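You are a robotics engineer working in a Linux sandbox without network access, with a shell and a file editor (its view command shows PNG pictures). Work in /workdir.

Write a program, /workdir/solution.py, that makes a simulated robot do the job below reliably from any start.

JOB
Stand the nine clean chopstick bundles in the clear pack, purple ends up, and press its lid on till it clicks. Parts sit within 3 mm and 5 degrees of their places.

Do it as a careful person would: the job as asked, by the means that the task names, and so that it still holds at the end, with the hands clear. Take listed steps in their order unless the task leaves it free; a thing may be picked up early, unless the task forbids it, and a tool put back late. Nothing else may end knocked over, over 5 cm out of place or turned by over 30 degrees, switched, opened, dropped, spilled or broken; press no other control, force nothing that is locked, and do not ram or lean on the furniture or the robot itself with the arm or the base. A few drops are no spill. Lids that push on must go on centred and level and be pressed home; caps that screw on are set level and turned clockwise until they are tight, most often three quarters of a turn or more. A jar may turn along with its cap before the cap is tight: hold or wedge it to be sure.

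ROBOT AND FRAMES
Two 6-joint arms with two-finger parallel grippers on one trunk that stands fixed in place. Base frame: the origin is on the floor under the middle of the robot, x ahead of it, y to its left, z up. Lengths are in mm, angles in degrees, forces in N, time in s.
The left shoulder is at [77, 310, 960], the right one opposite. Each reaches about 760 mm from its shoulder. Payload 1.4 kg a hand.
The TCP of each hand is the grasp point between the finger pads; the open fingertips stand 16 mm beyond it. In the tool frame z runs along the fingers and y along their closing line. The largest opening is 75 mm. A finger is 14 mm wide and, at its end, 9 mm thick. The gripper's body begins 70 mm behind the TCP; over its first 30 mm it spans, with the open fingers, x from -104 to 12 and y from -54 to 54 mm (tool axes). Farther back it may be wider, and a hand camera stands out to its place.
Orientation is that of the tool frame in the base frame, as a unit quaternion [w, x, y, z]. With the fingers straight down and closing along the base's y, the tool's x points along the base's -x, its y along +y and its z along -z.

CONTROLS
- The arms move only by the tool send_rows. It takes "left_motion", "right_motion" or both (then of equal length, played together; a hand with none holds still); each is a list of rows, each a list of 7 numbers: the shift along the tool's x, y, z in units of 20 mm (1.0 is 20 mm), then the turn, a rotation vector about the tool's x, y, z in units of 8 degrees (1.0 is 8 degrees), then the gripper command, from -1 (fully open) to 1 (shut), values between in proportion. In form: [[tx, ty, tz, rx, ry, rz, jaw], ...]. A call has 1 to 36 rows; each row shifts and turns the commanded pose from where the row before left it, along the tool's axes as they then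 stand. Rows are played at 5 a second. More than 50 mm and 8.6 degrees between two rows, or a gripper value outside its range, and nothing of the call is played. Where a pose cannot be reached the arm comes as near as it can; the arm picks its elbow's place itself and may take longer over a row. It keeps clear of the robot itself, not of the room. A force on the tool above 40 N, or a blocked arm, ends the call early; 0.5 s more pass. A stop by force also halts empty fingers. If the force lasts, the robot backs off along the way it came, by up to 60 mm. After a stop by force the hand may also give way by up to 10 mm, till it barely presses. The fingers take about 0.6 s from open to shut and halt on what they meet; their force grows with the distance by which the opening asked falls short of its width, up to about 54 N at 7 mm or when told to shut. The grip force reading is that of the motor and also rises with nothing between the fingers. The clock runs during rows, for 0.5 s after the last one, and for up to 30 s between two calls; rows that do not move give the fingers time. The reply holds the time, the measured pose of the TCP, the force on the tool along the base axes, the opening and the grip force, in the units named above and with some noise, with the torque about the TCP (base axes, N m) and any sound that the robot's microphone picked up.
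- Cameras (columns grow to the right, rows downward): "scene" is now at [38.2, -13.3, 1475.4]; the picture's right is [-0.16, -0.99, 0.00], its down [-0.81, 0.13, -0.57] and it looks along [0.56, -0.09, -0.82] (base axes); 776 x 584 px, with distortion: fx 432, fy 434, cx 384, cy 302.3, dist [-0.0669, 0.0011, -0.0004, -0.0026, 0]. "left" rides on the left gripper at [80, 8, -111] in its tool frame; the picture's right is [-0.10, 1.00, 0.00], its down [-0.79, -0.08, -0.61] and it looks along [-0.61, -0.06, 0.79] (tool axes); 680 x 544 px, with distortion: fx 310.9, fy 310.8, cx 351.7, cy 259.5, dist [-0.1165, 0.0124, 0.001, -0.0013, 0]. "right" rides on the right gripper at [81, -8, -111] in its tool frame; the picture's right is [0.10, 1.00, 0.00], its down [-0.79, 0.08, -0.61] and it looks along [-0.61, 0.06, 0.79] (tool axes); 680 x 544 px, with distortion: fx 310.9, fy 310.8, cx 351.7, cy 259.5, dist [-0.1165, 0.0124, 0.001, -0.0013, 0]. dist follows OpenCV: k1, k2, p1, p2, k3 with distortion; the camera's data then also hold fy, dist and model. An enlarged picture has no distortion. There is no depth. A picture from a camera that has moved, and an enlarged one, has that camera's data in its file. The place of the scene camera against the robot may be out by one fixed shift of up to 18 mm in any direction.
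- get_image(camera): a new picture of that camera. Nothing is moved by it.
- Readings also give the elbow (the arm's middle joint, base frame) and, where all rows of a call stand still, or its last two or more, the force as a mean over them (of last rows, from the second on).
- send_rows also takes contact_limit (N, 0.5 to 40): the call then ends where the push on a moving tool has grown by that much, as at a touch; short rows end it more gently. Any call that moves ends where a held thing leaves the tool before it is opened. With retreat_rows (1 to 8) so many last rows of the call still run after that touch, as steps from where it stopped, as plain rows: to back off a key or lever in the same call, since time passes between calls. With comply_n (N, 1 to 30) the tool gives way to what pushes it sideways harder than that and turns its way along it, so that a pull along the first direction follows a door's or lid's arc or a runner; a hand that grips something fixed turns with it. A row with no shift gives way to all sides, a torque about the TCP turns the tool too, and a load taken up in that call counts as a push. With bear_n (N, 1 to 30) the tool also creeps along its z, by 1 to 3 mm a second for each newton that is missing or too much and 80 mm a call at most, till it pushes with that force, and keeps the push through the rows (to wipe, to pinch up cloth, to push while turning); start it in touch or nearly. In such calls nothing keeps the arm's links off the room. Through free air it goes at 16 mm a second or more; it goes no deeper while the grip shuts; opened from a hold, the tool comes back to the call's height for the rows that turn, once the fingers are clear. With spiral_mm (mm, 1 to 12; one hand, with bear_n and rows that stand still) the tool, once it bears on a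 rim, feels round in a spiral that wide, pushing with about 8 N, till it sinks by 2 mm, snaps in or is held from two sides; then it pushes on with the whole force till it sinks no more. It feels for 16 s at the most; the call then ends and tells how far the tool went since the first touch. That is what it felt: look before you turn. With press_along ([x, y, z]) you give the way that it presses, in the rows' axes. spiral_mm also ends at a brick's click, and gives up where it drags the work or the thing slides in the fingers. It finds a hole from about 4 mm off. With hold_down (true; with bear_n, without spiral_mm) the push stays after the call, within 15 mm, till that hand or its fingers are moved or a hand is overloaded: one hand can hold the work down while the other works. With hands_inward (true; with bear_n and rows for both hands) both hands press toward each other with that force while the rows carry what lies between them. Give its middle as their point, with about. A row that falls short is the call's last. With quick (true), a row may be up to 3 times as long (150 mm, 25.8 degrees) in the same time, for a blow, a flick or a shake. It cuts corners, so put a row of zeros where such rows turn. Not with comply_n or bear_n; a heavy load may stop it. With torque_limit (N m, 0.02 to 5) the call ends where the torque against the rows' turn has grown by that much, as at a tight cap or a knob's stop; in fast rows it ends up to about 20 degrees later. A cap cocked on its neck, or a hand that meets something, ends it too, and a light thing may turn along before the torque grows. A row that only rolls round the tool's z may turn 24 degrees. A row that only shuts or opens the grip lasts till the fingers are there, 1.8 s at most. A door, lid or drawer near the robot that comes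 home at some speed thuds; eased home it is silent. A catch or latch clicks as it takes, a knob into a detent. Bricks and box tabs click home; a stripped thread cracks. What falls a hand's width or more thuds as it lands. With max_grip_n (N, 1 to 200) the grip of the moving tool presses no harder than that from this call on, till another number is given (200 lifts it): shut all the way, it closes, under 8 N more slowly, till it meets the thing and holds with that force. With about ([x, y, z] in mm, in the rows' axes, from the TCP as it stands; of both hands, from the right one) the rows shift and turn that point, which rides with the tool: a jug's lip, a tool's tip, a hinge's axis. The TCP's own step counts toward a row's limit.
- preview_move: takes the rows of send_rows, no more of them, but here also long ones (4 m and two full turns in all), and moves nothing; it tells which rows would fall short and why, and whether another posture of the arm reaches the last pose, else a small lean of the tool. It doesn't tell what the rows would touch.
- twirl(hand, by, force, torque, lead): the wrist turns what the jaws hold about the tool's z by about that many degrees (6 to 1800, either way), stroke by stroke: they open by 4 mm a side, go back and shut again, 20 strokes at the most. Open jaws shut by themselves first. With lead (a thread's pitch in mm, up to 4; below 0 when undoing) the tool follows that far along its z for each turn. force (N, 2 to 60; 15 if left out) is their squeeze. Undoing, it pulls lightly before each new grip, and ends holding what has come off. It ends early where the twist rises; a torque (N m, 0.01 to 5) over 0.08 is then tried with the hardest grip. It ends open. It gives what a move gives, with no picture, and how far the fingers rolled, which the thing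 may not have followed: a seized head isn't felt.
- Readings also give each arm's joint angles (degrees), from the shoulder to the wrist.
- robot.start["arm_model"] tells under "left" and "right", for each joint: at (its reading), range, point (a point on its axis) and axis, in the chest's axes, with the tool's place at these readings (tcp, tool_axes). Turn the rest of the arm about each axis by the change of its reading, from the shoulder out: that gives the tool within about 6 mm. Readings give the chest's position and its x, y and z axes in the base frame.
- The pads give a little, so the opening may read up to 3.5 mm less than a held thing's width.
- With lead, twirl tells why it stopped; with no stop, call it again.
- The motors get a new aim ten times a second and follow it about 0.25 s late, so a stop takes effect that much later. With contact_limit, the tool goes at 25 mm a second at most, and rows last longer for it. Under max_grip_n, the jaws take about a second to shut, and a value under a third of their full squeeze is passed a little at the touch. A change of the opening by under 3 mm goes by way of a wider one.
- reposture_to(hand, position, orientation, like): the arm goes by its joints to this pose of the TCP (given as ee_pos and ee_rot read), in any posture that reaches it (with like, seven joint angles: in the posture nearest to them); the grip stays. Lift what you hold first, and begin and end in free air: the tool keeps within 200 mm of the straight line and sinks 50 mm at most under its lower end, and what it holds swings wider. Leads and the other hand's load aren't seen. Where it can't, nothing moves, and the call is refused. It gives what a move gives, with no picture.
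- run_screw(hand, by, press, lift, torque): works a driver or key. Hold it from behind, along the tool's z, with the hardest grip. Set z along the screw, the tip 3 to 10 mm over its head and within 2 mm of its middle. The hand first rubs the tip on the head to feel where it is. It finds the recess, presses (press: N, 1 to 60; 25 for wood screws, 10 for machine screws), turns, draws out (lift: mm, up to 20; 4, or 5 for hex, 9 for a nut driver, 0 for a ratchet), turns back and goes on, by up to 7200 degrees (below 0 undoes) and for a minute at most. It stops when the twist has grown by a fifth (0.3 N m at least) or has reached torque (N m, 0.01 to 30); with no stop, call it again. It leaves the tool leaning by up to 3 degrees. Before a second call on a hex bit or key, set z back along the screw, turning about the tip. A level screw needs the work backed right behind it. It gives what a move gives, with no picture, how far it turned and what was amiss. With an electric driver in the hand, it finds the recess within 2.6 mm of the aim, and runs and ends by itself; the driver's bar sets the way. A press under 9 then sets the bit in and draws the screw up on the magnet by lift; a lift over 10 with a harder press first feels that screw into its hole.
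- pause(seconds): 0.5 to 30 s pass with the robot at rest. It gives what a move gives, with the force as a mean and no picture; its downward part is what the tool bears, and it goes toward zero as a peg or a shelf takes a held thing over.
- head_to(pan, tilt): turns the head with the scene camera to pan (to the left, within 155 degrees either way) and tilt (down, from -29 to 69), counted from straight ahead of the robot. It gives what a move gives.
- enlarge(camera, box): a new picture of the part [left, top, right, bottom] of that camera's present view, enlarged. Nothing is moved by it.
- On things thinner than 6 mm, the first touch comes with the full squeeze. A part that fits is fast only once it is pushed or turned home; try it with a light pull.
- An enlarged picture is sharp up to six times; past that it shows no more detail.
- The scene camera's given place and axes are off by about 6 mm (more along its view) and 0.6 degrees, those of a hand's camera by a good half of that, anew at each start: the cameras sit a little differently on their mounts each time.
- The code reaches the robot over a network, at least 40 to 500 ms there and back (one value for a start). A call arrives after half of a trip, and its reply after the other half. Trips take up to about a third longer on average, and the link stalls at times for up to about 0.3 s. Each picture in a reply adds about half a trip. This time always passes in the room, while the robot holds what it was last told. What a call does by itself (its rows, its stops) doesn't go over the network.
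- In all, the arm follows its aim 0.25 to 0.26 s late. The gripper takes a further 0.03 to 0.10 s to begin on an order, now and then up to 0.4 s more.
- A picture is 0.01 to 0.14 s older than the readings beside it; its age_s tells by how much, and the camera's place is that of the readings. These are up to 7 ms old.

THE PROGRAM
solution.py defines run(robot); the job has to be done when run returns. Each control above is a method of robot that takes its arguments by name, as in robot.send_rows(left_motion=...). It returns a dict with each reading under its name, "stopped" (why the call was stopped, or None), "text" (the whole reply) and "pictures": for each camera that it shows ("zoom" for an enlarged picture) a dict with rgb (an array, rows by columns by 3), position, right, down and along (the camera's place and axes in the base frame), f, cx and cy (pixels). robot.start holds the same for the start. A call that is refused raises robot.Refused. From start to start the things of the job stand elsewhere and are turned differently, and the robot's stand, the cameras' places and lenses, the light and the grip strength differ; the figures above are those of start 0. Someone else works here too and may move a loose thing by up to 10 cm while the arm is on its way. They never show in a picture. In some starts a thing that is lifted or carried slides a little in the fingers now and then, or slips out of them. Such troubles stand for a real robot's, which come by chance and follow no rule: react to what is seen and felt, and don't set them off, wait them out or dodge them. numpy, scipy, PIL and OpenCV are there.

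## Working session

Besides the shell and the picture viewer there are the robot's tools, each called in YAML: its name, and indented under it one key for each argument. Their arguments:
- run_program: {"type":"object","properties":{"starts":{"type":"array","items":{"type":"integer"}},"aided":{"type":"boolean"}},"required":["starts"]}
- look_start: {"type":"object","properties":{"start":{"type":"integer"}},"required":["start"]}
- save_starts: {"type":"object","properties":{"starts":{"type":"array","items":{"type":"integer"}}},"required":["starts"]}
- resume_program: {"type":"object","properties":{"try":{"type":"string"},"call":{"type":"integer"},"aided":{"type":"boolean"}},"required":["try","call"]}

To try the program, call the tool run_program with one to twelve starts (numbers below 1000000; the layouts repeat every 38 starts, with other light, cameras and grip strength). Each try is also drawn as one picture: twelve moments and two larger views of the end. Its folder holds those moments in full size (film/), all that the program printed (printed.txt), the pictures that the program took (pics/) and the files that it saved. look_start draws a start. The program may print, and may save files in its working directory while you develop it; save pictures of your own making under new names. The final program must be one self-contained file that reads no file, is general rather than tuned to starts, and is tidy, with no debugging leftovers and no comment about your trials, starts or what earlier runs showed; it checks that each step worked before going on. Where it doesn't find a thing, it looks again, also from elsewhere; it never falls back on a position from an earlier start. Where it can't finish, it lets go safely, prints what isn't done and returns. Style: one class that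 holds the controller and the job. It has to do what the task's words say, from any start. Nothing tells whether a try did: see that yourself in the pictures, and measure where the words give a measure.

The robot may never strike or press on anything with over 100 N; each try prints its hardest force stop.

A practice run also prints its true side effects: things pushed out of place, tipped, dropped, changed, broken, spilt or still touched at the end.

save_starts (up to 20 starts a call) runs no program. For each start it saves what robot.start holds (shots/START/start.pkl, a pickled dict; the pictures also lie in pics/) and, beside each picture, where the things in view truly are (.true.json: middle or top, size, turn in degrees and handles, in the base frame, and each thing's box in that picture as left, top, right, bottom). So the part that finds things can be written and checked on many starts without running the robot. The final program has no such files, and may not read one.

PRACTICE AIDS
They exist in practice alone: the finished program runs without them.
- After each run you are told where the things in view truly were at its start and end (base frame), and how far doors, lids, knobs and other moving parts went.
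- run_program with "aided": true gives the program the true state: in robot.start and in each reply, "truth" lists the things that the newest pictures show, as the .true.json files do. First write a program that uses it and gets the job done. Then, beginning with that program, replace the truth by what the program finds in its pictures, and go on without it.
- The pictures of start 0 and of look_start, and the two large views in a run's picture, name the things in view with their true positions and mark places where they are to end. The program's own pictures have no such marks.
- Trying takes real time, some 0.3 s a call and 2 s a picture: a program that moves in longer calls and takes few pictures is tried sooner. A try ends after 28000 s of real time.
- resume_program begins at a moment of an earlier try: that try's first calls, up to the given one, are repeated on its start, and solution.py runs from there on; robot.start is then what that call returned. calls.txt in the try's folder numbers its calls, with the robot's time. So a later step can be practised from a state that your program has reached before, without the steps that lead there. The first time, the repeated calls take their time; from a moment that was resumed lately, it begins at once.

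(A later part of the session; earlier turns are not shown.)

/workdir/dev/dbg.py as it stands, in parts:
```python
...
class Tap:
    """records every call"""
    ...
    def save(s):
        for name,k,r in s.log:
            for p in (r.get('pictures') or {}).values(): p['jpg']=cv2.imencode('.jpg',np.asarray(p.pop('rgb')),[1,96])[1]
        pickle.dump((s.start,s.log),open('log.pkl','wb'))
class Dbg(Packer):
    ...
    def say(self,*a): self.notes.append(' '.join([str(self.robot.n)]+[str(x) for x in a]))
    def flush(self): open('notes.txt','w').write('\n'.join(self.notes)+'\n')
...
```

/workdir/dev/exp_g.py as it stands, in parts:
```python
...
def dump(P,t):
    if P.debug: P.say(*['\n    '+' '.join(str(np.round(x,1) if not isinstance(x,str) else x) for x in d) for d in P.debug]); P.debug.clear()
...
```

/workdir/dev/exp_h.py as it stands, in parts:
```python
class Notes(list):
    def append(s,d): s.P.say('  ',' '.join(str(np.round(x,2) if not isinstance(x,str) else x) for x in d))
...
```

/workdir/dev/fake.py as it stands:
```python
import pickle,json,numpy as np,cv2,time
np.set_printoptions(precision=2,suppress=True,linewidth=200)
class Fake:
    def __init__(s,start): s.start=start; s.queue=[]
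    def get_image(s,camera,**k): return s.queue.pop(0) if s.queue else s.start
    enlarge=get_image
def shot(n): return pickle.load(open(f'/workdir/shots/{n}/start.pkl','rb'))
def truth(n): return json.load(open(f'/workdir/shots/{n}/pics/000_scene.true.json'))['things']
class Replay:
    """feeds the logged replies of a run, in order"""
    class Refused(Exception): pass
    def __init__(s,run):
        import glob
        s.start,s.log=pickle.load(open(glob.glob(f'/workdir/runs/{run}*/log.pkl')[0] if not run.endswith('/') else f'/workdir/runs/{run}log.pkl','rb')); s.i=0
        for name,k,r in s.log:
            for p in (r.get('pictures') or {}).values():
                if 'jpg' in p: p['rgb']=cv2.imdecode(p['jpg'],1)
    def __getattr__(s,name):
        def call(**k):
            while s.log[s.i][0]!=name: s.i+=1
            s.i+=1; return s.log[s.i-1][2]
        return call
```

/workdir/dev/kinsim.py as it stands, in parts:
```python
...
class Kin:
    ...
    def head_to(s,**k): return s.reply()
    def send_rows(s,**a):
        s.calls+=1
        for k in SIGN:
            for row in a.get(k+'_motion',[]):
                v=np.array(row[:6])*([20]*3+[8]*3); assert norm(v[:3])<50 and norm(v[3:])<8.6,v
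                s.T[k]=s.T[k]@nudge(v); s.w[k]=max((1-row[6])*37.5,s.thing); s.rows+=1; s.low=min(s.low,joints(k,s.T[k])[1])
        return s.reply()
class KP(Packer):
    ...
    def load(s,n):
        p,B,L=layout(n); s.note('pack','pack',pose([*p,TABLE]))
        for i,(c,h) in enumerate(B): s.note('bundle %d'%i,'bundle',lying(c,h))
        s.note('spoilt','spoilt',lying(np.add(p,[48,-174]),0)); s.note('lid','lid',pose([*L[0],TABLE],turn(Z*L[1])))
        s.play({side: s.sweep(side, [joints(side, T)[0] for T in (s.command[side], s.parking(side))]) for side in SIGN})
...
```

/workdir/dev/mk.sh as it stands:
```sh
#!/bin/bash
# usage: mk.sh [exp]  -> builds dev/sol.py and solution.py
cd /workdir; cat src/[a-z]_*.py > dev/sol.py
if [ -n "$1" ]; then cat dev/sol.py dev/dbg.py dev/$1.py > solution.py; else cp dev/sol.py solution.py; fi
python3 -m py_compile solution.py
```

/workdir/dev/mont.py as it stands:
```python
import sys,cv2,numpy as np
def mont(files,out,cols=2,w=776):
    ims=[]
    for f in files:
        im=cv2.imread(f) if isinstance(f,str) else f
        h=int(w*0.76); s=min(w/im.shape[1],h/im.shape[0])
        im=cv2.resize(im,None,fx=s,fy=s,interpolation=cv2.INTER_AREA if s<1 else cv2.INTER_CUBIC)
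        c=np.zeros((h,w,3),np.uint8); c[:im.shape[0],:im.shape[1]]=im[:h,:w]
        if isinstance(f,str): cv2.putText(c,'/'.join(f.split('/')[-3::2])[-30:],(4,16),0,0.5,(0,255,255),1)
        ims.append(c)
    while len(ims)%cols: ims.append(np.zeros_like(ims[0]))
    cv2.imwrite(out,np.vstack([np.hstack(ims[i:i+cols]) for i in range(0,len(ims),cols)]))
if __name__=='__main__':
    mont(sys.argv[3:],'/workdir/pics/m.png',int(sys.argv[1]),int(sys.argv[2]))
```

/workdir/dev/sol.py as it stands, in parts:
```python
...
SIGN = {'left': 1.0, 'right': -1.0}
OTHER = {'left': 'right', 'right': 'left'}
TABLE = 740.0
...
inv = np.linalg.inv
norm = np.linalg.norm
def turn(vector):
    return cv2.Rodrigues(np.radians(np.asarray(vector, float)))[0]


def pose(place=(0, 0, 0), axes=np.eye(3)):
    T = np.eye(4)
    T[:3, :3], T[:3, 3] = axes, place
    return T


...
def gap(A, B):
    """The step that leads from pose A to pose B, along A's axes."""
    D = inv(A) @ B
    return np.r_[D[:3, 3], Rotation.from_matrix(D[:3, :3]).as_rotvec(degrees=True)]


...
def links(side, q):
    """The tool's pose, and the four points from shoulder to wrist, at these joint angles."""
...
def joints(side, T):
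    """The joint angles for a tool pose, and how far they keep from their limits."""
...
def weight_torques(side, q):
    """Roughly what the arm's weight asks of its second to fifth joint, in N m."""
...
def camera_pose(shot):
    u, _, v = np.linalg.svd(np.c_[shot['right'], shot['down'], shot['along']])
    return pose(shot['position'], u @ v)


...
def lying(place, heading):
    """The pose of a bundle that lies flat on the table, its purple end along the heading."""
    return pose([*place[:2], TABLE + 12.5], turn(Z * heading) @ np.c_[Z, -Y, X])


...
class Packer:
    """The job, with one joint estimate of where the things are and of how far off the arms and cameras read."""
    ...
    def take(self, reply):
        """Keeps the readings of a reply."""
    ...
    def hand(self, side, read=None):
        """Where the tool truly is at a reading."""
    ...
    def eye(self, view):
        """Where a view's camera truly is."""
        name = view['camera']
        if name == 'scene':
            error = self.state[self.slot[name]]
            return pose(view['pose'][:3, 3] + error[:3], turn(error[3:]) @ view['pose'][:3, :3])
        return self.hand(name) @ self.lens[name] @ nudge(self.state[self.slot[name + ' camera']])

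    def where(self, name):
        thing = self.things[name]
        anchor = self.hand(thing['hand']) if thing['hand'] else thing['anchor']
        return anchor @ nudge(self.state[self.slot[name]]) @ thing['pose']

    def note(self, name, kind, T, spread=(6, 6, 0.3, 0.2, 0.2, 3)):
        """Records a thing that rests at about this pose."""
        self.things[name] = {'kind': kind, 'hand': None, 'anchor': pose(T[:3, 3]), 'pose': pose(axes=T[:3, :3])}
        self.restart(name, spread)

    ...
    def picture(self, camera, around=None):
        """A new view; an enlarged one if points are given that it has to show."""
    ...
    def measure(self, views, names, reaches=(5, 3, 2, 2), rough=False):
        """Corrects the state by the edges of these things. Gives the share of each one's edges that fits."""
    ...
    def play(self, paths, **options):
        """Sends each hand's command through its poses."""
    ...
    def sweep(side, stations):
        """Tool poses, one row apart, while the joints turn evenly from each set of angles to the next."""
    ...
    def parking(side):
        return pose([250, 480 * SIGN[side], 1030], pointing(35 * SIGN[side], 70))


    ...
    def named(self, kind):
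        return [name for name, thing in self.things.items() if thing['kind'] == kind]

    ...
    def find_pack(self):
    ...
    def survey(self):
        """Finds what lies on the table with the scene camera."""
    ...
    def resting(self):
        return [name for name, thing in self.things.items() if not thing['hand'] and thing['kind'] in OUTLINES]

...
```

```bash
cd /workdir/dev; cat > m2.py <<'E'
# free camera pose for each hand view of the table, against the truth
from fake import *
import sys,copy
from sol import *
from multiprocessing import Pool
def go(run):
    rp=Replay(run+'/'); P=Packer(rp); P.debug=[]
    P.take(rp.send_rows()); P.take(rp.head_to()); P.find_pack(); P.survey()
    seen=[P.where(n) for n in P.named('bundle')]; out=[]; world=[]
    for i,(n,k,r) in enumerate(rp.log,1):
        if n=='send_rows': P.take(r)
        if not(n=='get_image' and k['camera'] in SIGN): continue
        side=k['camera']
        if P.opening[side]<30 or P.opening[OTHER[side]]<30: continue
        rp.i=i-1; v=P.picture(side); P.things={}
        for j,t in enumerate(r['truth']):
            c=np.array(t['centre'])
            if t['name']=='chopstick bundle' and c[2]<754 and t['tilt']<5:
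                T=min(seen,key=lambda T:norm((T[:3,3]-c)*[.3,1,1])); h=t['yaw']+90
                if np.cos(np.radians(h))*T[0,2]<0: h+=180
                P.note('b%d'%j,'bundle',lying(c,h),(.3,.3,.3,.1,.1,.3))
            elif t['name']=='chopstick bundle' and c[2]>860: P.note('b%d'%j,'standing',pose(c))
            elif t['name']=='clear lid' and c[2]<824: P.note('lid','lid',pose([*c[:2],TABLE],turn(Z*t['yaw'])),(.3,.3,.3,.1,.1,.3))
            elif t['name']=='clear pack' : P.note('pack','pack',pose([*c[:2],TABLE]),(.3,.3,.3,.1,.1,.3))
        names=P.resting()
        if not names: continue
        best=None
        for trial in range(4):
            P.state[:]=0; P.cover=np.diag(np.full(len(P.state),.01)); s=P.slot[side+' play']
            # wrist-like spread
            J=np.array([gap(links(side,q0:=joints(side,P.read[side])[0])[0],links(side,q0+e*.1)[0])*10 for e in np.eye(6)]).T
            P.cover[np.ix_(s,s)]=J@np.diag(np.square([1,1,1.5,3.5,3,3]))@J.T+np.diag(np.square([5,5,5,.3,.3,.3]))
            try: sh=P.measure([v],names,(8,5,3,2,2),rough=True)
            except Exception as e: break
            f=[x for d in sh.values() for x in d.values()]
            if f and(best is None or np.sum(f)>best[0]): best=(np.sum(f),np.mean(f),len(f),P.hand(side),P.cover[np.ix_(s,s)].copy())
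        if best: out.append((i,side,P.read[side].copy(),*best[1:]))
    return out
if __name__=='__main__':
    runs=sys.argv[1:]
    res=Pool(2).map(go,runs,1)
    pickle.dump(dict(zip(runs,res)),open('m2.pkl','wb'))
    np.set_printoptions(precision=1)
    for run,out in list(zip(runs,res))[:1]:
        print(run)
        for i,side,rd,m,n,H,C in sorted(out,key=lambda o:o[1]):
            q=joints(side,rd)[0]
            print(' ',i,side[0],q.round().astype(int),'dip %3d'%(q[1:4].sum()-90),weight_torques(side,q).round(2)[2:],'fit %.1f/%d'%(m,n),'dq',joints(side,H)[0]-q,'ddip %.1f'%(joints(side,H)[0]-q)[1:4].sum(),'dpos',(H-rd)[:3,3])
E
export OMP_NUM_THREADS=1 OPENBLAS_NUM_THREADS=1; time python3 m2.py $(cd ../runs; ls -d 021_*) | cut -c1-190
```

```text
021_start39
  11 l [-44  34  56  79   5 -28] dip  78 [ 0.2 -0. ] fit 0.8/4 dq [-1.  -0.9  1.8 -1.4  2.4  0.6] ddip -0.5 dpos [-0.4  0.6 -1.5]
  13 l [-30  13  93  54 -18  36] dip  70 [0.5 0.1] fit 0.7/4 dq [-0.4 -0.3  0.2 -0.7  1.9  1.5] ddip -0.8 dpos [4.3 1.8 0.8]
  177 l [-28  48  74  60  -3 -28] dip  91 [-0.1  0.1] fit 0.8/3 dq [-0.2 -1.6  1.8 -1.   2.1  1.8] ddip -0.8 dpos [0.4 6.6 3. ]
  267 l [-20  52  66  63  -2 -20] dip  90 [-0.1  0. ] fit 0.9/2 dq [-0.5  0.   0.5 -1.6  1.3  1. ] ddip -1.1 dpos [ 3.5 -0.7 -3.9]
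  366 l [-14  42  84  55  -2 -17] dip  91 [-0.1  0. ] fit 0.9/2 dq [ 0.2 -1.2  1.4 -1.1  1.2  1.9] ddip -0.9 dpos [0.5 6.4 2. ]
  16 r [  1   6  96  68   3 -14] dip  79 [ 0.2 -0. ] fit 0.7/4 dq [-0.7 -6.1  2.7 -2.6  0.4 -2.3] ddip -6.0 dpos [-3.1 -4.1 18.2]
  18 r [-20  16  90  80  24 -89] dip  96 [-0.2 -0.2] fit 0.8/3 dq [-2.3 -3.9  2.2 -3.3 -0.3 -4.7] ddip -5.1 dpos [  3.7 -15.8  10.5]
  21 r [ 31  53  67  40 -11  20] dip  70 [0.5 0.1] fit 0.4/3 dq [ 0.8 -3.9  2.9 -2.6  0.8  4.7] ddip -3.6 dpos [-0.9 14.4 21. ]
  80 r [ 5 39 90 58 -1  3] dip  97 [-0.2  0. ] fit 0.4/1 dq [0.9 1.  2.8 3.6 1.8 0.4] ddip 7.4 dpos [-34.4   7.   -6.2]
  117 r [39 71 31 86 -1 40] dip  97 [-0.2 -0. ] fit 0.6/3 dq [ 1.7 -6.5  5.2 -8.1  0.3  2.9] ddip -9.4 dpos [11.1 31.  26.1]
  127 r [39 72 30 87 -1 40] dip  98 [-0.3 -0. ] fit 0.6/3 dq [ 1.6 -7.2  4.4 -8.   0.4  3.1] ddip -10.8 dpos [14.7 33.6 34.6]
  136 r [39 70 31 85 -1 40] dip  96 [-0.2 -0. ] fit 0.5/3 dq [ 1.1 -6.   7.8 -8.1  1.3  5. ] ddip -6.3 dpos [ 3.7 23.5 13. ]
  228 r [-9 49 71 66  0 -9] dip  96 [-0.2  0. ] fit 0.6/3 dq [-0.9 -3.4  2.8 -4.4  0.5 -5.2] ddip -4.9 dpos [  9.5 -10.2   8.5]
  327 r [-16  54  60  72   0 -14] dip  95 [-0.2  0. ] fit 0.7/3 dq [-1.2 -1.6  3.2 -6.2  2.5 -4.7] ddip -4.6 dpos [11.8 -9.3 -6. ]
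  417 r [-24  62  44  80   0 -17] dip  96 [-0.2  0. ] fit 0.6/2 dq [ 0.  -0.8 -1.3 -5.9  1.7 -1.5] ddip -8.1 dpos [31.2 -9.6  5.4]
  426 r [-25  64  42  82  -1 -17] dip  97 [-0.2  0. ] fit 0.6/2 dq [-0.2 -1.5 -1.2 -5.8  1.8 -1.8] ddip -8.5 dpos [ 30.6 -11.8   9.7]
  435 r [-24  62  44  80  -1 -17] dip  96 [-0.2  0. ] fit 0.7/2 dq [-0.1 -0.8 -1.3 -5.9  1.8 -1.6] ddip -8.0 dpos [30.6 -9.9  5. ]
  444 r [-24  63  43  81   0 -17] dip  96 [-0.2  0. ] fit 0.6/2 dq [-0.1 -1.1 -1.2 -6.   1.6 -1.8] ddip -8.3 dpos [ 31.1 -11.    6.8]
  453 r [-25  62  44  80  -1 -18] dip  96 [-0.2  0. ] fit 0.6/2 dq [ 0.4 -0.6 -1.6 -5.8  1.5 -1.2] ddip -8.1 dpos [32.5 -7.6  4.9]
real	6m23.519s
user	10m58.170s
sys	0m10.339s
```

```bash
cd /workdir/dev; python3 - <<'E'
import pickle
st,log=pickle.load(open('/workdir/runs/021_start39/log.pkl','rb'))
for t in log[116][2]['truth'][:6]: print(t)
E
sed -i "s/ and c\[2\]<754 and t\['tilt'\]<5/ and c[2]<754/; s/for trial in range(4)/for trial in range(2)/" m2.py; export OMP_NUM_THREADS=1 OPENBLAS_NUM_THREADS=1; time python3 m2.py 021_start39 021_start43 021_start66 021_start57| cut -c1-190
```

```text
{'name': 'chopstick bundle', 'centre': [417.0, -179.0, 872.0], 'size': [26.0, 25.0, 240.0], 'yaw': -90.0, 'tilt': 0, 'foot_top_z': [752.0, 992.0]}
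{'name': 'chopstick bundle', 'centre': [435.0, 22.0, 752.0], 'size': [26.0, 25.0, 240.0], 'yaw': -91.0, 'tilt': 90, 'foot_top_z': [740.0, 765.0]}
{'name': 'chopstick bundle', 'centre': [412.0, 87.0, 752.0], 'size': [26.0, 25.0, 240.0], 'yaw': -91.0, 'tilt': 90, 'foot_top_z': [740.0, 765.0]}
{'name': 'chopstick bundle', 'centre': [453.0, 136.0, 752.0], 'size': [26.0, 25.0, 240.0], 'yaw': -91.0, 'tilt': 90, 'foot_top_z': [740.0, 765.0]}
{'name': 'chopstick bundle', 'centre': [424.0, 192.0, 752.0], 'size': [26.0, 25.0, 240.0], 'yaw': -89.0, 'tilt': 90, 'foot_top_z': [740.0, 765.0]}
{'name': 'chopstick bundle', 'centre': [415.0, -149.0, 872.0], 'size': [26.0, 25.0, 240.0], 'yaw': -89.0, 'tilt': 0, 'foot_top_z': [752.0, 992.0]}
021_start39
  11 l [-44  34  56  79   5 -28] dip  78 [ 0.2 -0. ] fit 0.7/24 dq [-1.  -1.   1.6 -1.   2.4  0.8] ddip -0.4 dpos [-0.8  1.4 -0.1]
  13 l [-30  13  93  54 -18  36] dip  70 [0.5 0.1] fit 0.8/16 dq [-0.5 -0.5  0.3 -0.7  2.1  1.3] ddip -0.9 dpos [3.4 1.9 1.4]
  177 l [-28  48  74  60  -3 -28] dip  91 [-0.1  0.1] fit 0.8/12 dq [-0.3 -1.6  2.2 -1.5  1.7  1.3] ddip -0.9 dpos [-0.9  4.5  1.3]
  267 l [-20  52  66  63  -2 -20] dip  90 [-0.1  0. ] fit 0.9/5 dq [-0.  -0.5  0.4 -0.3  1.4  1.5] ddip -0.4 dpos [1.6 4.4 1.6]
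  366 l [-14  42  84  55  -2 -17] dip  91 [-0.1  0. ] fit 0.8/5 dq [ 0.1 -0.9  1.3 -1.4  1.1  1.8] ddip -1.0 dpos [1.3 5.2 0.1]
  16 r [  1   6  96  68   3 -14] dip  79 [ 0.2 -0. ] fit 0.8/16 dq [-0.4 -6.6  4.8 -4.6  0.7 -1.1] ddip -6.3 dpos [-3.4 -0.7 11.2]
  18 r [-20  16  90  80  24 -89] dip  96 [-0.2 -0.2] fit 0.8/12 dq [-3.1 -4.6  3.9 -4.   0.6 -4.5] ddip -4.8 dpos [ -1.1 -16.3   7.4]
  21 r [ 31  53  67  40 -11  20] dip  70 [0.5 0.1] fit 0.5/9 dq [ 1.1 -3.5  3.5 -3.1  1.   0. ] ddip -3.0 dpos [-4.2 12.7 14.7]
  80 r [ 5 39 90 58 -1  3] dip  97 [-0.2  0. ] fit 0.8/12 dq [ 0.1 -5.   6.  -6.7  0.6 -0.2] ddip -5.6 dpos [2.4 2.5 3.4]
  117 r [39 71 31 86 -1 40] dip  97 [-0.2 -0. ] fit 0.7/13 dq [  1.6 -14.7  20.  -16.8   0.7   1.1] ddip -11.5 dpos [ 3.3 23.6 28.8]
  127 r [39 72 30 87 -1 40] dip  98 [-0.3 -0. ] fit 0.7/14 dq [  1.7 -15.3  19.5 -16.7   0.7   1.1] ddip -12.4 dpos [ 5.8 26.  36.2]
  136 r [39 70 31 85 -1 40] dip  96 [-0.2 -0. ] fit 0.5/15 dq [  1.2  -9.9  15.6 -10.7   1.4   0.3] ddip -5.1 dpos [-7.8 11.8 12.9]
  228 r [-9 49 71 66  0 -9] dip  96 [-0.2  0. ] fit 0.7/9 dq [-1.  -6.8  9.7 -8.6  1.  -1.8] ddip -5.7 dpos [-2.9 -4.6  4.1]
  327 r [-16  54  60  72   0 -14] dip  95 [-0.2  0. ] fit 0.6/8 dq [-1.3 -5.3  7.7 -6.8  1.2 -2.5] ddip -4.5 dpos [-0.9 -8.3  4.4]
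  417 r [-24  62  44  80   0 -17] dip  96 [-0.2  0. ] fit 0.8/4 dq [-1.5 -3.  -0.8 -4.1  0.7 -2.3] ddip -7.8 dpos [ 19.2 -21.4  21.3]
  426 r [-25  64  42  82  -1 -17] dip  97 [-0.2  0. ] fit 0.8/4 dq [-1.5 -3.3 -1.1 -4.   0.8 -2.4] ddip -8.3 dpos [ 20.1 -21.9  24.4]
  435 r [-24  62  44  80  -1 -17] dip  96 [-0.2  0. ] fit 0.8/4 dq [-1.4 -2.8 -0.9 -4.1  0.7 -2.3] ddip -7.8 dpos [ 19.4 -20.8  20.4]
  444 r [-24  63  43  81   0 -17] dip  96 [-0.2  0. ] fit 0.8/4 dq [-1.5 -2.9 -0.8 -4.2  0.8 -2.4] ddip -7.9 dpos [ 19.5 -21.7  20.4]
  453 r [-25  62  44  80  -1 -18] dip  96 [-0.2  0. ] fit 0.8/4 dq [-1.4 -3.3 -0.3 -4.2  0.6 -2.5] ddip -7.8 dpos [ 17.9 -21.1  21.8]
real	2m37.722s
user	4m51.447s
sys	0m4.783s
```

```bash
cd /workdir/dev; python3 - <<'E'
from fake import *
from sol import *
np.set_printoptions(precision=1)
st,log=pickle.load(open('/workdir/runs/021_start39/log.pkl','rb'))
for i in (15,20,79,116,126,135,137,139,141,143,144,145,146,227,326,416,425):
    n,k,r=log[i-1]
    if n!='send_rows': print(i,n); continue
    T=pose(r['right_ee_pos'],Rotation.from_quat(np.roll(r['right_ee_rot'],-1)).as_matrix())
    print(i,joints('right',T)[0],r['right_joint angles'],r['right_elbow'],r['right_wrist_force'],r['right_wrist_torque'],len(k.get('right_motion',[])),r['time']-log[i-2][2].get('time',0) if 'time' in log[i-2][2] else '')
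res=pickle.load(open('m2.pkl','rb'))
for run in list(res)[1:]:
    print(run)
    for i,side,rd,m,n,H,C in sorted(res[run],key=lambda o:o[1]):
        q=joints(side,rd)[0]
        print(' ',i,side[0],q.round().astype(int),'dip %3d'%(q[1:4].sum()-90),'fit %.1f/%d'%(m,n),'rot',gap(rd,H)[3:],'dpos',(H-rd)[:3,3])
E
```

```text
15 [  1.1   6.2  95.6  67.4   2.9 -13.9] [1.1, 6.2, 0.0, 95.6, 67.4, 87.0, -13.9] [110.0, -296.3, 1222.5] [-1.3, 0.1, -1.7] [-0.01, 0.0, 0.04] 8 2.3000000000000043
20 [ 31.4  53.2  67.2  40.1 -11.5  20.4] [31.4, 53.3, 0.0, 66.9, 40.3, 101.5, 20.4] [258.6, -178.9, 1118.4] [-1.3, -0.3, -0.6] [-0.02, 0.02, 0.01] 23 8.700000000000003
79 [ 5.2 38.6 90.2 58.2 -0.6  2.4] [5.3, 38.6, 0.0, 90.2, 58.2, 90.6, 2.5] [243.6, -281.4, 1168.6] [-1.6, 0.2, 0.8] [0.03, 0.0, 0.0] 9 
116 [38.7 71.5 30.3 86.1 -1.  39.8] [38.8, 71.3, 0.0, 30.7, 85.8, 91.0, 39.8] [268.2, -130.3, 1045.9] [2.9, 1.9, -0.3] [0.0, -0.02, 0.02] 24 
126 [38.9 71.1 30.6 86.  -0.9 40.1] [38.8, 71.3, 0.0, 30.1, 86.3, 90.9, 40.1] [270.0, -130.1, 1045.3] [3.2, 1.3, 0.6] [-0.05, 0.0, -0.01] 20 
135 [38.8 69.9 32.1 84.8 -0.7 39.9] [38.8, 70.1, 0.0, 31.7, 85.0, 90.7, 40.0] [270.5, -133.3, 1049.2] [-1.4, -1.7, -1.2] [0.02, 0.04, 0.01] 27 
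137 [38.9 72.3 34.4 80.1 -0.5 40.1] [38.9, 72.4, 0.0, 34.2, 80.2, 90.5, 40.1] [270.9, -129.2, 1040.1] [-0.5, -0.1, 0.8] [-0.02, 0.0, 0.03] 4 
139 [38.8 74.1 33.6 79.8 -0.4 40.4] [38.8, 74.0, 0.0, 33.8, 79.6, 90.4, 40.3] [272.8, -129.0, 1032.9] [0.8, 0.0, 0.6] [0.04, 0.03, -0.01] 1 0.8000000000000114
141 [38.8 74.6 34.9 77.  -0.3 40.3] [38.8, 74.4, 0.0, 35.3, 76.7, 90.3, 40.3] [275.7, -128.7, 1029.3] [-2.1, -1.8, 0.5] [0.0, 0.03, -0.01] 3 1.3999999999999773
143 [38.8 74.4 37.8 74.6 -0.2 40.3] [38.8, 74.4, 0.0, 37.8, 74.6, 90.2, 40.3] [273.7, -130.9, 1030.6] [0.2, -1.7, 0.4] [-0.04, -0.07, 0.02] 3 1.3999999999999773
144 [38.9 76.7 26.4 88.3 -0.3 40.1] [38.8, 76.3, 0.0, 27.1, 87.9, 90.2, 40.2] [273.2, -127.4, 1023.2] [0.1, 0.2, -1.1] [0.04, -0.02, -0.02] 3 1.1999999999999886
145 [24.7  7.  95.2 58.1 47.8 30.8] [24.7, 7.0, 0.0, 95.2, 58.0, 42.2, 30.9] [108.9, -274.7, 1221.7] [-1.2, -0.1, -0.5] [0.03, -0.01, 0.0] 9 8.5
146 [32.4  8.5 78.9 68.2 35.7 34.1] [32.4, 8.6, 0.0, 78.8, 68.3, 54.3, 34.1] [109.3, -267.3, 1220.8] [-0.7, -0.9, -1.3] [0.0, -0.01, -0.01] 2 6.5
227 [-9.  48.6 71.4 66.4 -0.2 -9. ] [-9.0, 48.5, 0.0, 71.5, 66.3, 90.2, -8.9] [273.4, -334.0, 1134.2] [-0.5, -0.3, -0.3] [0.03, -0.03, 0.0] 8 
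326 [-16.3  53.5  59.9  72.4  -0.5 -14.1] [-16.3, 53.4, 0.0, 60.1, 72.3, 90.5, -14.1] [281.9, -364.7, 1116.1] [0.5, -0.5, -0.6] [0.03, 0.01, 0.0] 8 
416 [-24.3  62.2  44.5  79.5  -0.3 -17.4] [-24.3, 62.2, 0.0, 44.5, 79.5, 90.3, -17.5] [287.8, -406.3, 1083.8] [2.3, -0.7, 0.2] [0.0, 0.06, -0.03] 8 
425 [-24.6  63.3  42.8  81.4  -0.5 -17.6] [-24.6, 63.4, 0.0, 42.8, 81.4, 90.5, -17.6] [292.8, -407.7, 1076.3] [-1.3, -0.1, 0.5] [0.0, 0.0, -0.03] 8 
021_start43
  11 l [-34  36  54  79   3 -19] dip  78 fit 0.8/22 rot [ 2.6 -0.8  4.9] dpos [-3.9  0.3  3.1]
  13 l [-21  19  86  59 -17  42] dip  74 fit 0.9/15 rot [ 0.4 -2.7  5.4] dpos [ 0.8 -0.6  4.9]
  116 l [-27  63  45  73   2 -32] dip  91 fit 0.7/12 rot [ 3.1 -0.2  4.7] dpos [-3.3  1.2  4.2]
  167 l [-21  59  52  70   2 -26] dip  91 fit 0.8/11 rot [ 3.3 -0.3  4.6] dpos [-2.6  2.1  5. ]
  267 l [-14  60  51  71   2 -17] dip  91 fit 0.9/6 rot [ 3.4 -1.   5. ] dpos [-0.5  2.6  4.1]
  407 l [ -8  51  68  63   3 -14] dip  91 fit 0.8/6 rot [ 3.8 -0.8  5.2] dpos [1.6 2.3 2.4]
  511 l [-25  53  37  52 -22  20] dip  51 fit 0.7/4 rot [ 1.4 -1.2  5.3] dpos [1.3 3.7 8.4]
  513 l [-27  78  31 -16 -37  -4] dip   3 fit 0.3/1 rot [-0.7  0.3  0.7] dpos [ 3.2  1.8 -6.8]
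  16 r [ 8 17 82 69  2 -7] dip  77 fit 0.8/22 rot [-0.6  4.8  3.2] dpos [ 0.7  0.4 -2.1]
  18 r [-12  15  90  67  25 -83] dip  81 fit 0.8/11 rot [-4.8  0.6  5.2] dpos [-4.9  8.5 -2.7]
  21 r [ 39  47  77  19 -19  25] dip  52 fit 0.8/10 rot [2.2 4.2 1.1] dpos [  3.3 -12.5 -12.2]
  79 r [10 43 80 52  0  5] dip  84 fit 0.8/14 rot [0.6 5.  3.1] dpos [ 1.6 -1.9  0.1]
  315 r [-4 54 62 59  0 -7] dip  84 fit 0.9/9 rot [-0.8  4.6  3.3] dpos [1.8 4.3 0.6]
  351 r [-11  43  81  51   0 -12] dip  84 fit 0.8/9 rot [-1.2  4.6  3.2] dpos [2.4 7.3 0.4]
  472 r [-18  51  67  56   0 -20] dip  83 fit 0.7/6 rot [-1.4  2.5  3.2] dpos [-2.6 10.6 -3.1]
021_start66
  11 l [-48  22  78  61  11 -31] dip  71 fit 0.8/22 rot [-1.6 -0.9 -1.3] dpos [-0.9  4.  -1.1]
  13 l [-31  14  93  53 -18  37] dip  70 fit 0.8/15 rot [-1.2  1.6 -1.4] dpos [ 1.3  3.  -0.2]
  126 l [-26  53  63  64  -3 -26] dip  89 fit 0.8/10 rot [-1.2 -0.5 -1.5] dpos [ 0.8  4.2 -0. ]
  182 l [-23  43  82  55  -2 -20] dip  89 fit 0.8/6 rot [-1.3 -0.4 -1.7] dpos [0.8 4.6 0.5]
  364 l [-15  38  91  51  -2 -17] dip  90 fit 0.9/5 rot [-0.8 -0.4 -1.3] dpos [ 2.5  3.9 -1.3]
  16 r [ -2   9  92  68   3 -16] dip  78 fit 0.7/20 rot [1.  0.3 0.8] dpos [ 4.4  6.4 -7.9]
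  18 r [-23  12  92  77  27 -93] dip  90 fit 0.7/15 rot [-0.3  1.1  0.7] dpos [-3.7 10.1 -6.2]
  21 r [ 39  31 103  14 -20  31] dip  58 fit 0.9/11 rot [ 1.2 -0.8  0. ] dpos [ 7.1  3.2 -4.7]
  79 r [ 4 39 86 46  8 -2] dip  80 fit 0.8/10 rot [1.  0.2 0.6] dpos [ 5.3  4.3 -7.1]
  88 r [41 53 60 66  1 35] dip  88 fit 0.7/14 rot [ 2.  -0.6  0.8] dpos [  7.8   2.5 -11.1]
  173 r [-11  45  76  58   1  -9] dip  89 fit 0.8/11 rot [0.7 0.3 0.9] dpos [ 4.9  4.4 -8.7]
  277 r [-14  35  95  50   1 -11] dip  90 fit 0.8/11 rot [0.9 0.2 0.8] dpos [ 4.8  5.6 -8.1]
  315 r [-18  43  81  56   1 -19] dip  89 fit 0.8/11 rot [0.5 0.5 0.9] dpos [ 5.   5.7 -8.9]
  324 r [-18  43  81  56   1 -19] dip  89 fit 0.8/11 rot [0.5 0.4 0.8] dpos [ 5.3  6.3 -8.8]
  412 r [-26  53  63  64   1 -31] dip  89 fit 0.7/6 rot [0.  0.5 1. ] dpos [  5.    6.6 -10.3]
021_start57
  11 l [-29  20  78  71   2 -14] dip  78 fit 0.7/21 rot [1.4 0.7 2.5] dpos [-4.1  5.1  0.7]
  13 l [-15   7 101  58 -20  50] dip  75 fit 0.8/16 rot [ 1.1 -1.2  2.5] dpos [-0.5  3.4  0.4]
  21 l [-30  49  70  60   1 -31] dip  89 fit 0.8/16 rot [1.  1.  2.5] dpos [-3.7  6.3  2.2]
  71 l [-22  56  57  66   1 -27] dip  89 fit 0.9/12 rot [1.4 1.  2.6] dpos [-3.6  5.7  2.7]
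  158 l [-16  51  67  62   1 -21] dip  89 fit 0.7/11 rot [1.7 0.8 2.3] dpos [-4.8  5.3  2.9]
  246 l [-11  39  88  53   1 -14] dip  90 fit 0.8/6 rot [1.9 0.6 2.2] dpos [-5.2  3.5  4.2]
  329 l [ -1  33 100  47   2  -7] dip  89 fit 0.9/6 rot [2.5 0.4 2.8] dpos [-1.6  3.2  1.7]
  414 l [-20  19  92  31 -26  26] dip  51 fit 0.8/5 rot [ 1.3 -0.7  2.3] dpos [-0.6  8.5 -2. ]
  416 l [-26  39  92 -23 -33   7] dip  17 fit 0.5/1 rot [-3.8  2.2 -0.5] dpos [  6.9  11.  -17.8]
  16 r [19 14 86 68  0  4] dip  77 fit 0.8/21 rot [ 0.2  1.5 -1. ] dpos [ 0.1 -0.7 -4.8]
  18 r [ -4   4 103  64  25 -70] dip  80 fit 0.7/13 rot [-1.3  0.5 -0.5] dpos [-0.5  3.6 -3.7]
  121 r [16 49 69 60  1 19] dip  88 fit 0.9/11 rot [ 0.6  1.2 -0.9] dpos [ 0.3 -1.6 -3.7]
  206 r [ 4 38 90 51  0  4] dip  88 fit 0.9/9 rot [-0.   1.7 -0.7] dpos [ 1.2  0.2 -2.3]
  293 r [-5 39 89 51  0 -2] dip  88 fit 0.8/8 rot [-0.4  1.6 -0.8] dpos [ 0.4  1.3 -2.8]
  379 r [-16  44  79  56   0  -9] dip  88 fit 0.9/4 rot [-0.8  0.7 -0.8] dpos [ 0.3  2.6 -4.9]
```

```bash
cd /workdir; cat > dev/exp_k.py <<'E'
def run(robot):
    t=Tap(robot); P=Dbg(t); side='right'
    def go(*qs):
        st=[joints(side,P.command[side])[0]]+[np.array(q,float) for q in qs]
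        P.play({side:P.sweep(side,st)},contact_limit=40) if 0 else P.play({side:P.sweep(side,st)})
    try:
        P.play({s: P.sweep(s, [joints(s, T)[0] for T in (P.command[s], P.parking(s))]) for s in SIGN})
        for base in ([-24,56,42,88-4,0,-17],):
            base=np.array(base,float); go(base); P.picture(side); P.say('first',joints(side,P.read[side])[0])
            t.pause(seconds=2); P.picture(side); P.say('wait',joints(side,P.read[side])[0])
            for j,a in ((3,-20),(3,4),(2,-14),(2,10),(1,-12),(4,15),(4,-15),(5,15),(5,-15),(0,8),(0,-8)):
                q=base.copy(); q[j]+=a
                if j==2 and a>0: q[1]-=8
                go(q); go(base); P.picture(side); P.say(j,a,joints(side,P.read[side])[0])
            for a in (-5,-10,-15,-20,-15,-10,-5,0):
                q=base.copy(); q[3]+=a; go(q); P.picture(side); P.say('dip',a,joints(side,P.read[side])[0])
    except Trouble as e: print('TROUBLE',e)
    finally: P.flush(); t.save()
E
dev/mk.sh exp_k
```

```text
(no output)
```

run_program:
  starts: [39]
  aided: true

```text
start 39: the program ran to its end; ended at 40 s after 54 calls; force stops 0; side effects: none; picture: runs/022_start39/film.png
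truly, at the start (base frame, mm): chopstick bundle middle [514.0, -39.0, 752.0], turned -81.0 degrees; chopstick bundle middle [435.0, 22.0, 752.0], turned -91.0 degrees; chopstick bundle middle [412.0, 87.0, 752.0], turned -91.0 degrees; chopstick bundle middle [453.0, 136.0, 752.0], turned -91.0 degrees; chopstick bundle middle [424.0, 192.0, 752.0], turned -89.0 degrees; chopstick bundle middle [420.0, -269.0, 752.0], turned -87.0 degrees; chopstick bundle middle [444.0, -379.0, 752.0], turned -89.0 degrees; chopstick bundle middle [449.0, -439.0, 752.0], turned -91.0 degrees; chopstick bundle middle [467.0, -511.0, 752.0], turned -96.0 degrees; clear lid middle [575.0, -170.0, 822.0], turned 98.0 degrees; yellow chopstick rest middle [320.0, -605.0, 748.0], turned 5.0 degrees; scrap tray middle [335.0, 445.0, 752.0], turned -90.0 degrees; thumb nut middle [460.0, 325.0, 747.0], turned -90.0 degrees; thumb nut middle [460.0, 375.0, 747.0], turned -90.0 degrees; blue chopstick rest middle [320.0, -675.0, 748.0], turned -6.0 degrees; cover clip middle [520.0, 325.0, 749.0], turned -90.0 degrees
truly, at the end (base frame, mm): chopstick bundle middle [514.0, -39.0, 752.0], turned -81.0 degrees; chopstick bundle middle [435.0, 22.0, 752.0], turned -91.0 degrees; chopstick bundle middle [412.0, 87.0, 752.0], turned -91.0 degrees; chopstick bundle middle [453.0, 136.0, 752.0], turned -91.0 degrees; chopstick bundle middle [424.0, 192.0, 752.0], turned -89.0 degrees; chopstick bundle middle [420.0, -269.0, 752.0], turned -87.0 degrees; chopstick bundle middle [444.0, -379.0, 752.0], turned -89.0 degrees; chopstick bundle middle [449.0, -439.0, 752.0], turned -91.0 degrees; chopstick bundle middle [467.0, -511.0, 752.0], turned -96.0 degrees; clear lid middle [575.0,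 -170.0, 822.0], turned 98.0 degrees; green chopstick middle [500.0, -589.0, 758.0], turned 0.0 degrees; red chopstick middle [500.0, -617.0, 758.0], turned 0.0 degrees; black chopstick middle [500.0, -645.0, 758.0], turned 0.0 degrees; yellow chopstick rest middle [320.0, -605.0, 748.0], turned 5.0 degrees; spoilt bundle middle [433.0, -324.0, 752.0], turned -89.0 degrees; yellow chopstick middle [500.0, -673.0, 758.0], turned 0.0 degrees
```

```bash
cd /workdir/dev; cat > m3.py <<'E'
from fake import *
from sol import *
import sys
np.set_printoptions(precision=1)
run=sys.argv[1]; side=sys.argv[2]
rp=Replay(run+'/'); notes=open(f'../runs/{run}/notes.txt').read().split('\n')
pics=[(i,r['pictures'][side]) for i,(n,k,r) in enumerate(rp.log,1) if n=='get_image']
sift=cv2.SIFT_create(contrastThreshold=0.02)
p0=pics[0][1]; K=np.array([[p0['f'],0,p0['cx']],[0,p0['fy'],p0['cy']],[0,0,1]]); D=np.array(p0['dist'])
lens=inv(pose(rp.start[side+'_ee_pos'],Rotation.from_quat(np.roll(rp.start[side+'_ee_rot'],-1)).as_matrix()))@camera_pose(rp.start['pictures'][side])
mask=np.zeros((544,680),np.uint8); mask[:215]=255; mask[:320,:210]=255; mask[:320,470:]=255
g=lambda p:sift.detectAndCompute(cv2.cvtColor(p['rgb'],cv2.COLOR_RGB2GRAY),mask)
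k0,d0=g(p0); C0=camera_pose(p0)
u=cv2.undistortPoints(np.float32([k.pt for k in k0])[:,None],K,D)[:,0]; rays=np.c_[u,np.ones(len(u))]@C0[:3,:3].T
W=C0[:3,3]+rays*((757-C0[2,3])/rays[:,2:])
for (i,p),note in zip(pics,notes):
    k1,d1=g(p); m=[a for a,b in cv2.BFMatcher().knnMatch(d0,d1,2) if a.distance<.75*b.distance]
    ok,rv,tv,inl=cv2.solvePnPRansac(W[[a.queryIdx for a in m]],np.float64([k1[a.trainIdx].pt for a in m]),K,D,reprojectionError=3)
    C=inv(pose(tv[:,0],cv2.Rodrigues(rv)[0])); R=camera_pose(p)@inv(lens); H=C@inv(lens)
    print(note[:60].ljust(60),len(inl),'rot',gap(R,H)[3:],'dpos',(H-R)[:3,3])
E
python3 m3.py 022_start39 right
```

```text
3 first [-24.   57.   40.2  86.1   0.4 -16.8]                66 rot [ 7.4 54.   1.7] dpos [126.7   1.7 -29.9]
5 wait [-24.   56.9  40.6  85.1   0.4 -16.8]                 6 rot [ 6.2 58.3  3.4] dpos [ 61.7   1.8 -77.9]
8 3 -20 [-24.   56.1  42.5  83.5   0.3 -16.8]                7 rot [ 9.6 61.5  2.5] dpos [ 78.3  19.8 -52.8]
11 3 4 [-23.9  56.3  42.1  84.1   0.1 -16.8]                 9 rot [ 9.2 66.4  2.3] dpos [ 65.5  18.1 -94.1]
14 2 -14 [-24.1  52.8  44.6  81.    0.1 -16.9]               10 rot [ 6.7 61.5  0.5] dpos [  33.5   26.2 -114.4]
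17 2 10 [-23.9  55.5  41.6  84.7  -0.  -16.9]                8 rot [ 9.  61.3  1.4] dpos [ 97.8  15.6 -49.8]
20 1 -12 [-24.   56.4  40.1  85.2   0.  -17. ]               8 rot [ 7.4 61.   2. ] dpos [ 69.4  10.4 -83.8]
23 4 15 [-24.1  56.2  41.4  84.4   0.2 -16.8]                9 rot [10.2 68.   2.3] dpos [ 72.9  20.1 -92.8]
26 4 -15 [-23.9  56.4  41.4  84.2  -0.3 -16.9]               15 rot [ 3.6 16.7  0.4] dpos [-1.4 18.5 -4.2]
29 5 15 [-23.9  56.1  41.9  84.1  -0.2 -16.3]                8 rot [ 8.9 59.4  1.7] dpos [ 64.7  17.7 -76.2]
32 5 -15 [-24.   56.7  40.3  85.   -0.  -17.3]               9 rot [ 9.3 65.4  2.1] dpos [ 69.3  18.4 -91.6]
35 0 8 [-23.9  56.2  41.8  84.   -0.1 -16.8]                 9 rot [ 5.7 55.6  1.6] dpos [ 62.9  18.8 -58.3]
38 0 -8 [-24.   56.8  40.4  84.8  -0.1 -17. ]                9 rot [ 7.8 67.8  2.5] dpos [ 77.6  15.  -87.4]
40 dip -5 [-24.   56.7  40.7  80.1  -0.2 -17.1]              10 rot [ 6.5 57.4 -0.4] dpos [ 62.9  17.2 -57.9]
42 dip -10 [-23.9  56.4  41.5  74.8  -0.3 -17.2]             10 rot [ 3.2 72.8 -2.5] dpos [ 88.2   7.3 -60.2]
44 dip -15 [-23.8  56.8  40.6  70.6  -0.3 -17. ]             9 rot [ 6.6 75.8 -4.5] dpos [ 78.9  13.8 -82.2]Traceback (most recent call last):
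  File "/workdir/dev/m3.py", line 20, in <module>
    print(note[:60].ljust(60),len(inl),'rot',gap(R,H)[3:],'dpos',(H-R)[:3,3])
                              ~~~^^^^^
TypeError: object of type 'NoneType' has no len()
```

```bash
cd /workdir; python3 dev/mont.py 4 450 $(ls runs/022_start39/pics/0[0-9][0-9]_right.png | sed -n '2,9p'); cat runs/022_start39/notes.txt | head -8
```

```text
3 first [-24.   57.   40.2  86.1   0.4 -16.8]
5 wait [-24.   56.9  40.6  85.1   0.4 -16.8]
8 3 -20 [-24.   56.1  42.5  83.5   0.3 -16.8]
11 3 4 [-23.9  56.3  42.1  84.1   0.1 -16.8]
14 2 -14 [-24.1  52.8  44.6  81.    0.1 -16.9]
17 2 10 [-23.9  55.5  41.6  84.7  -0.  -16.9]
20 1 -12 [-24.   56.4  40.1  85.2   0.  -17. ]
23 4 15 [-24.1  56.2  41.4  84.4   0.2 -16.8]
```

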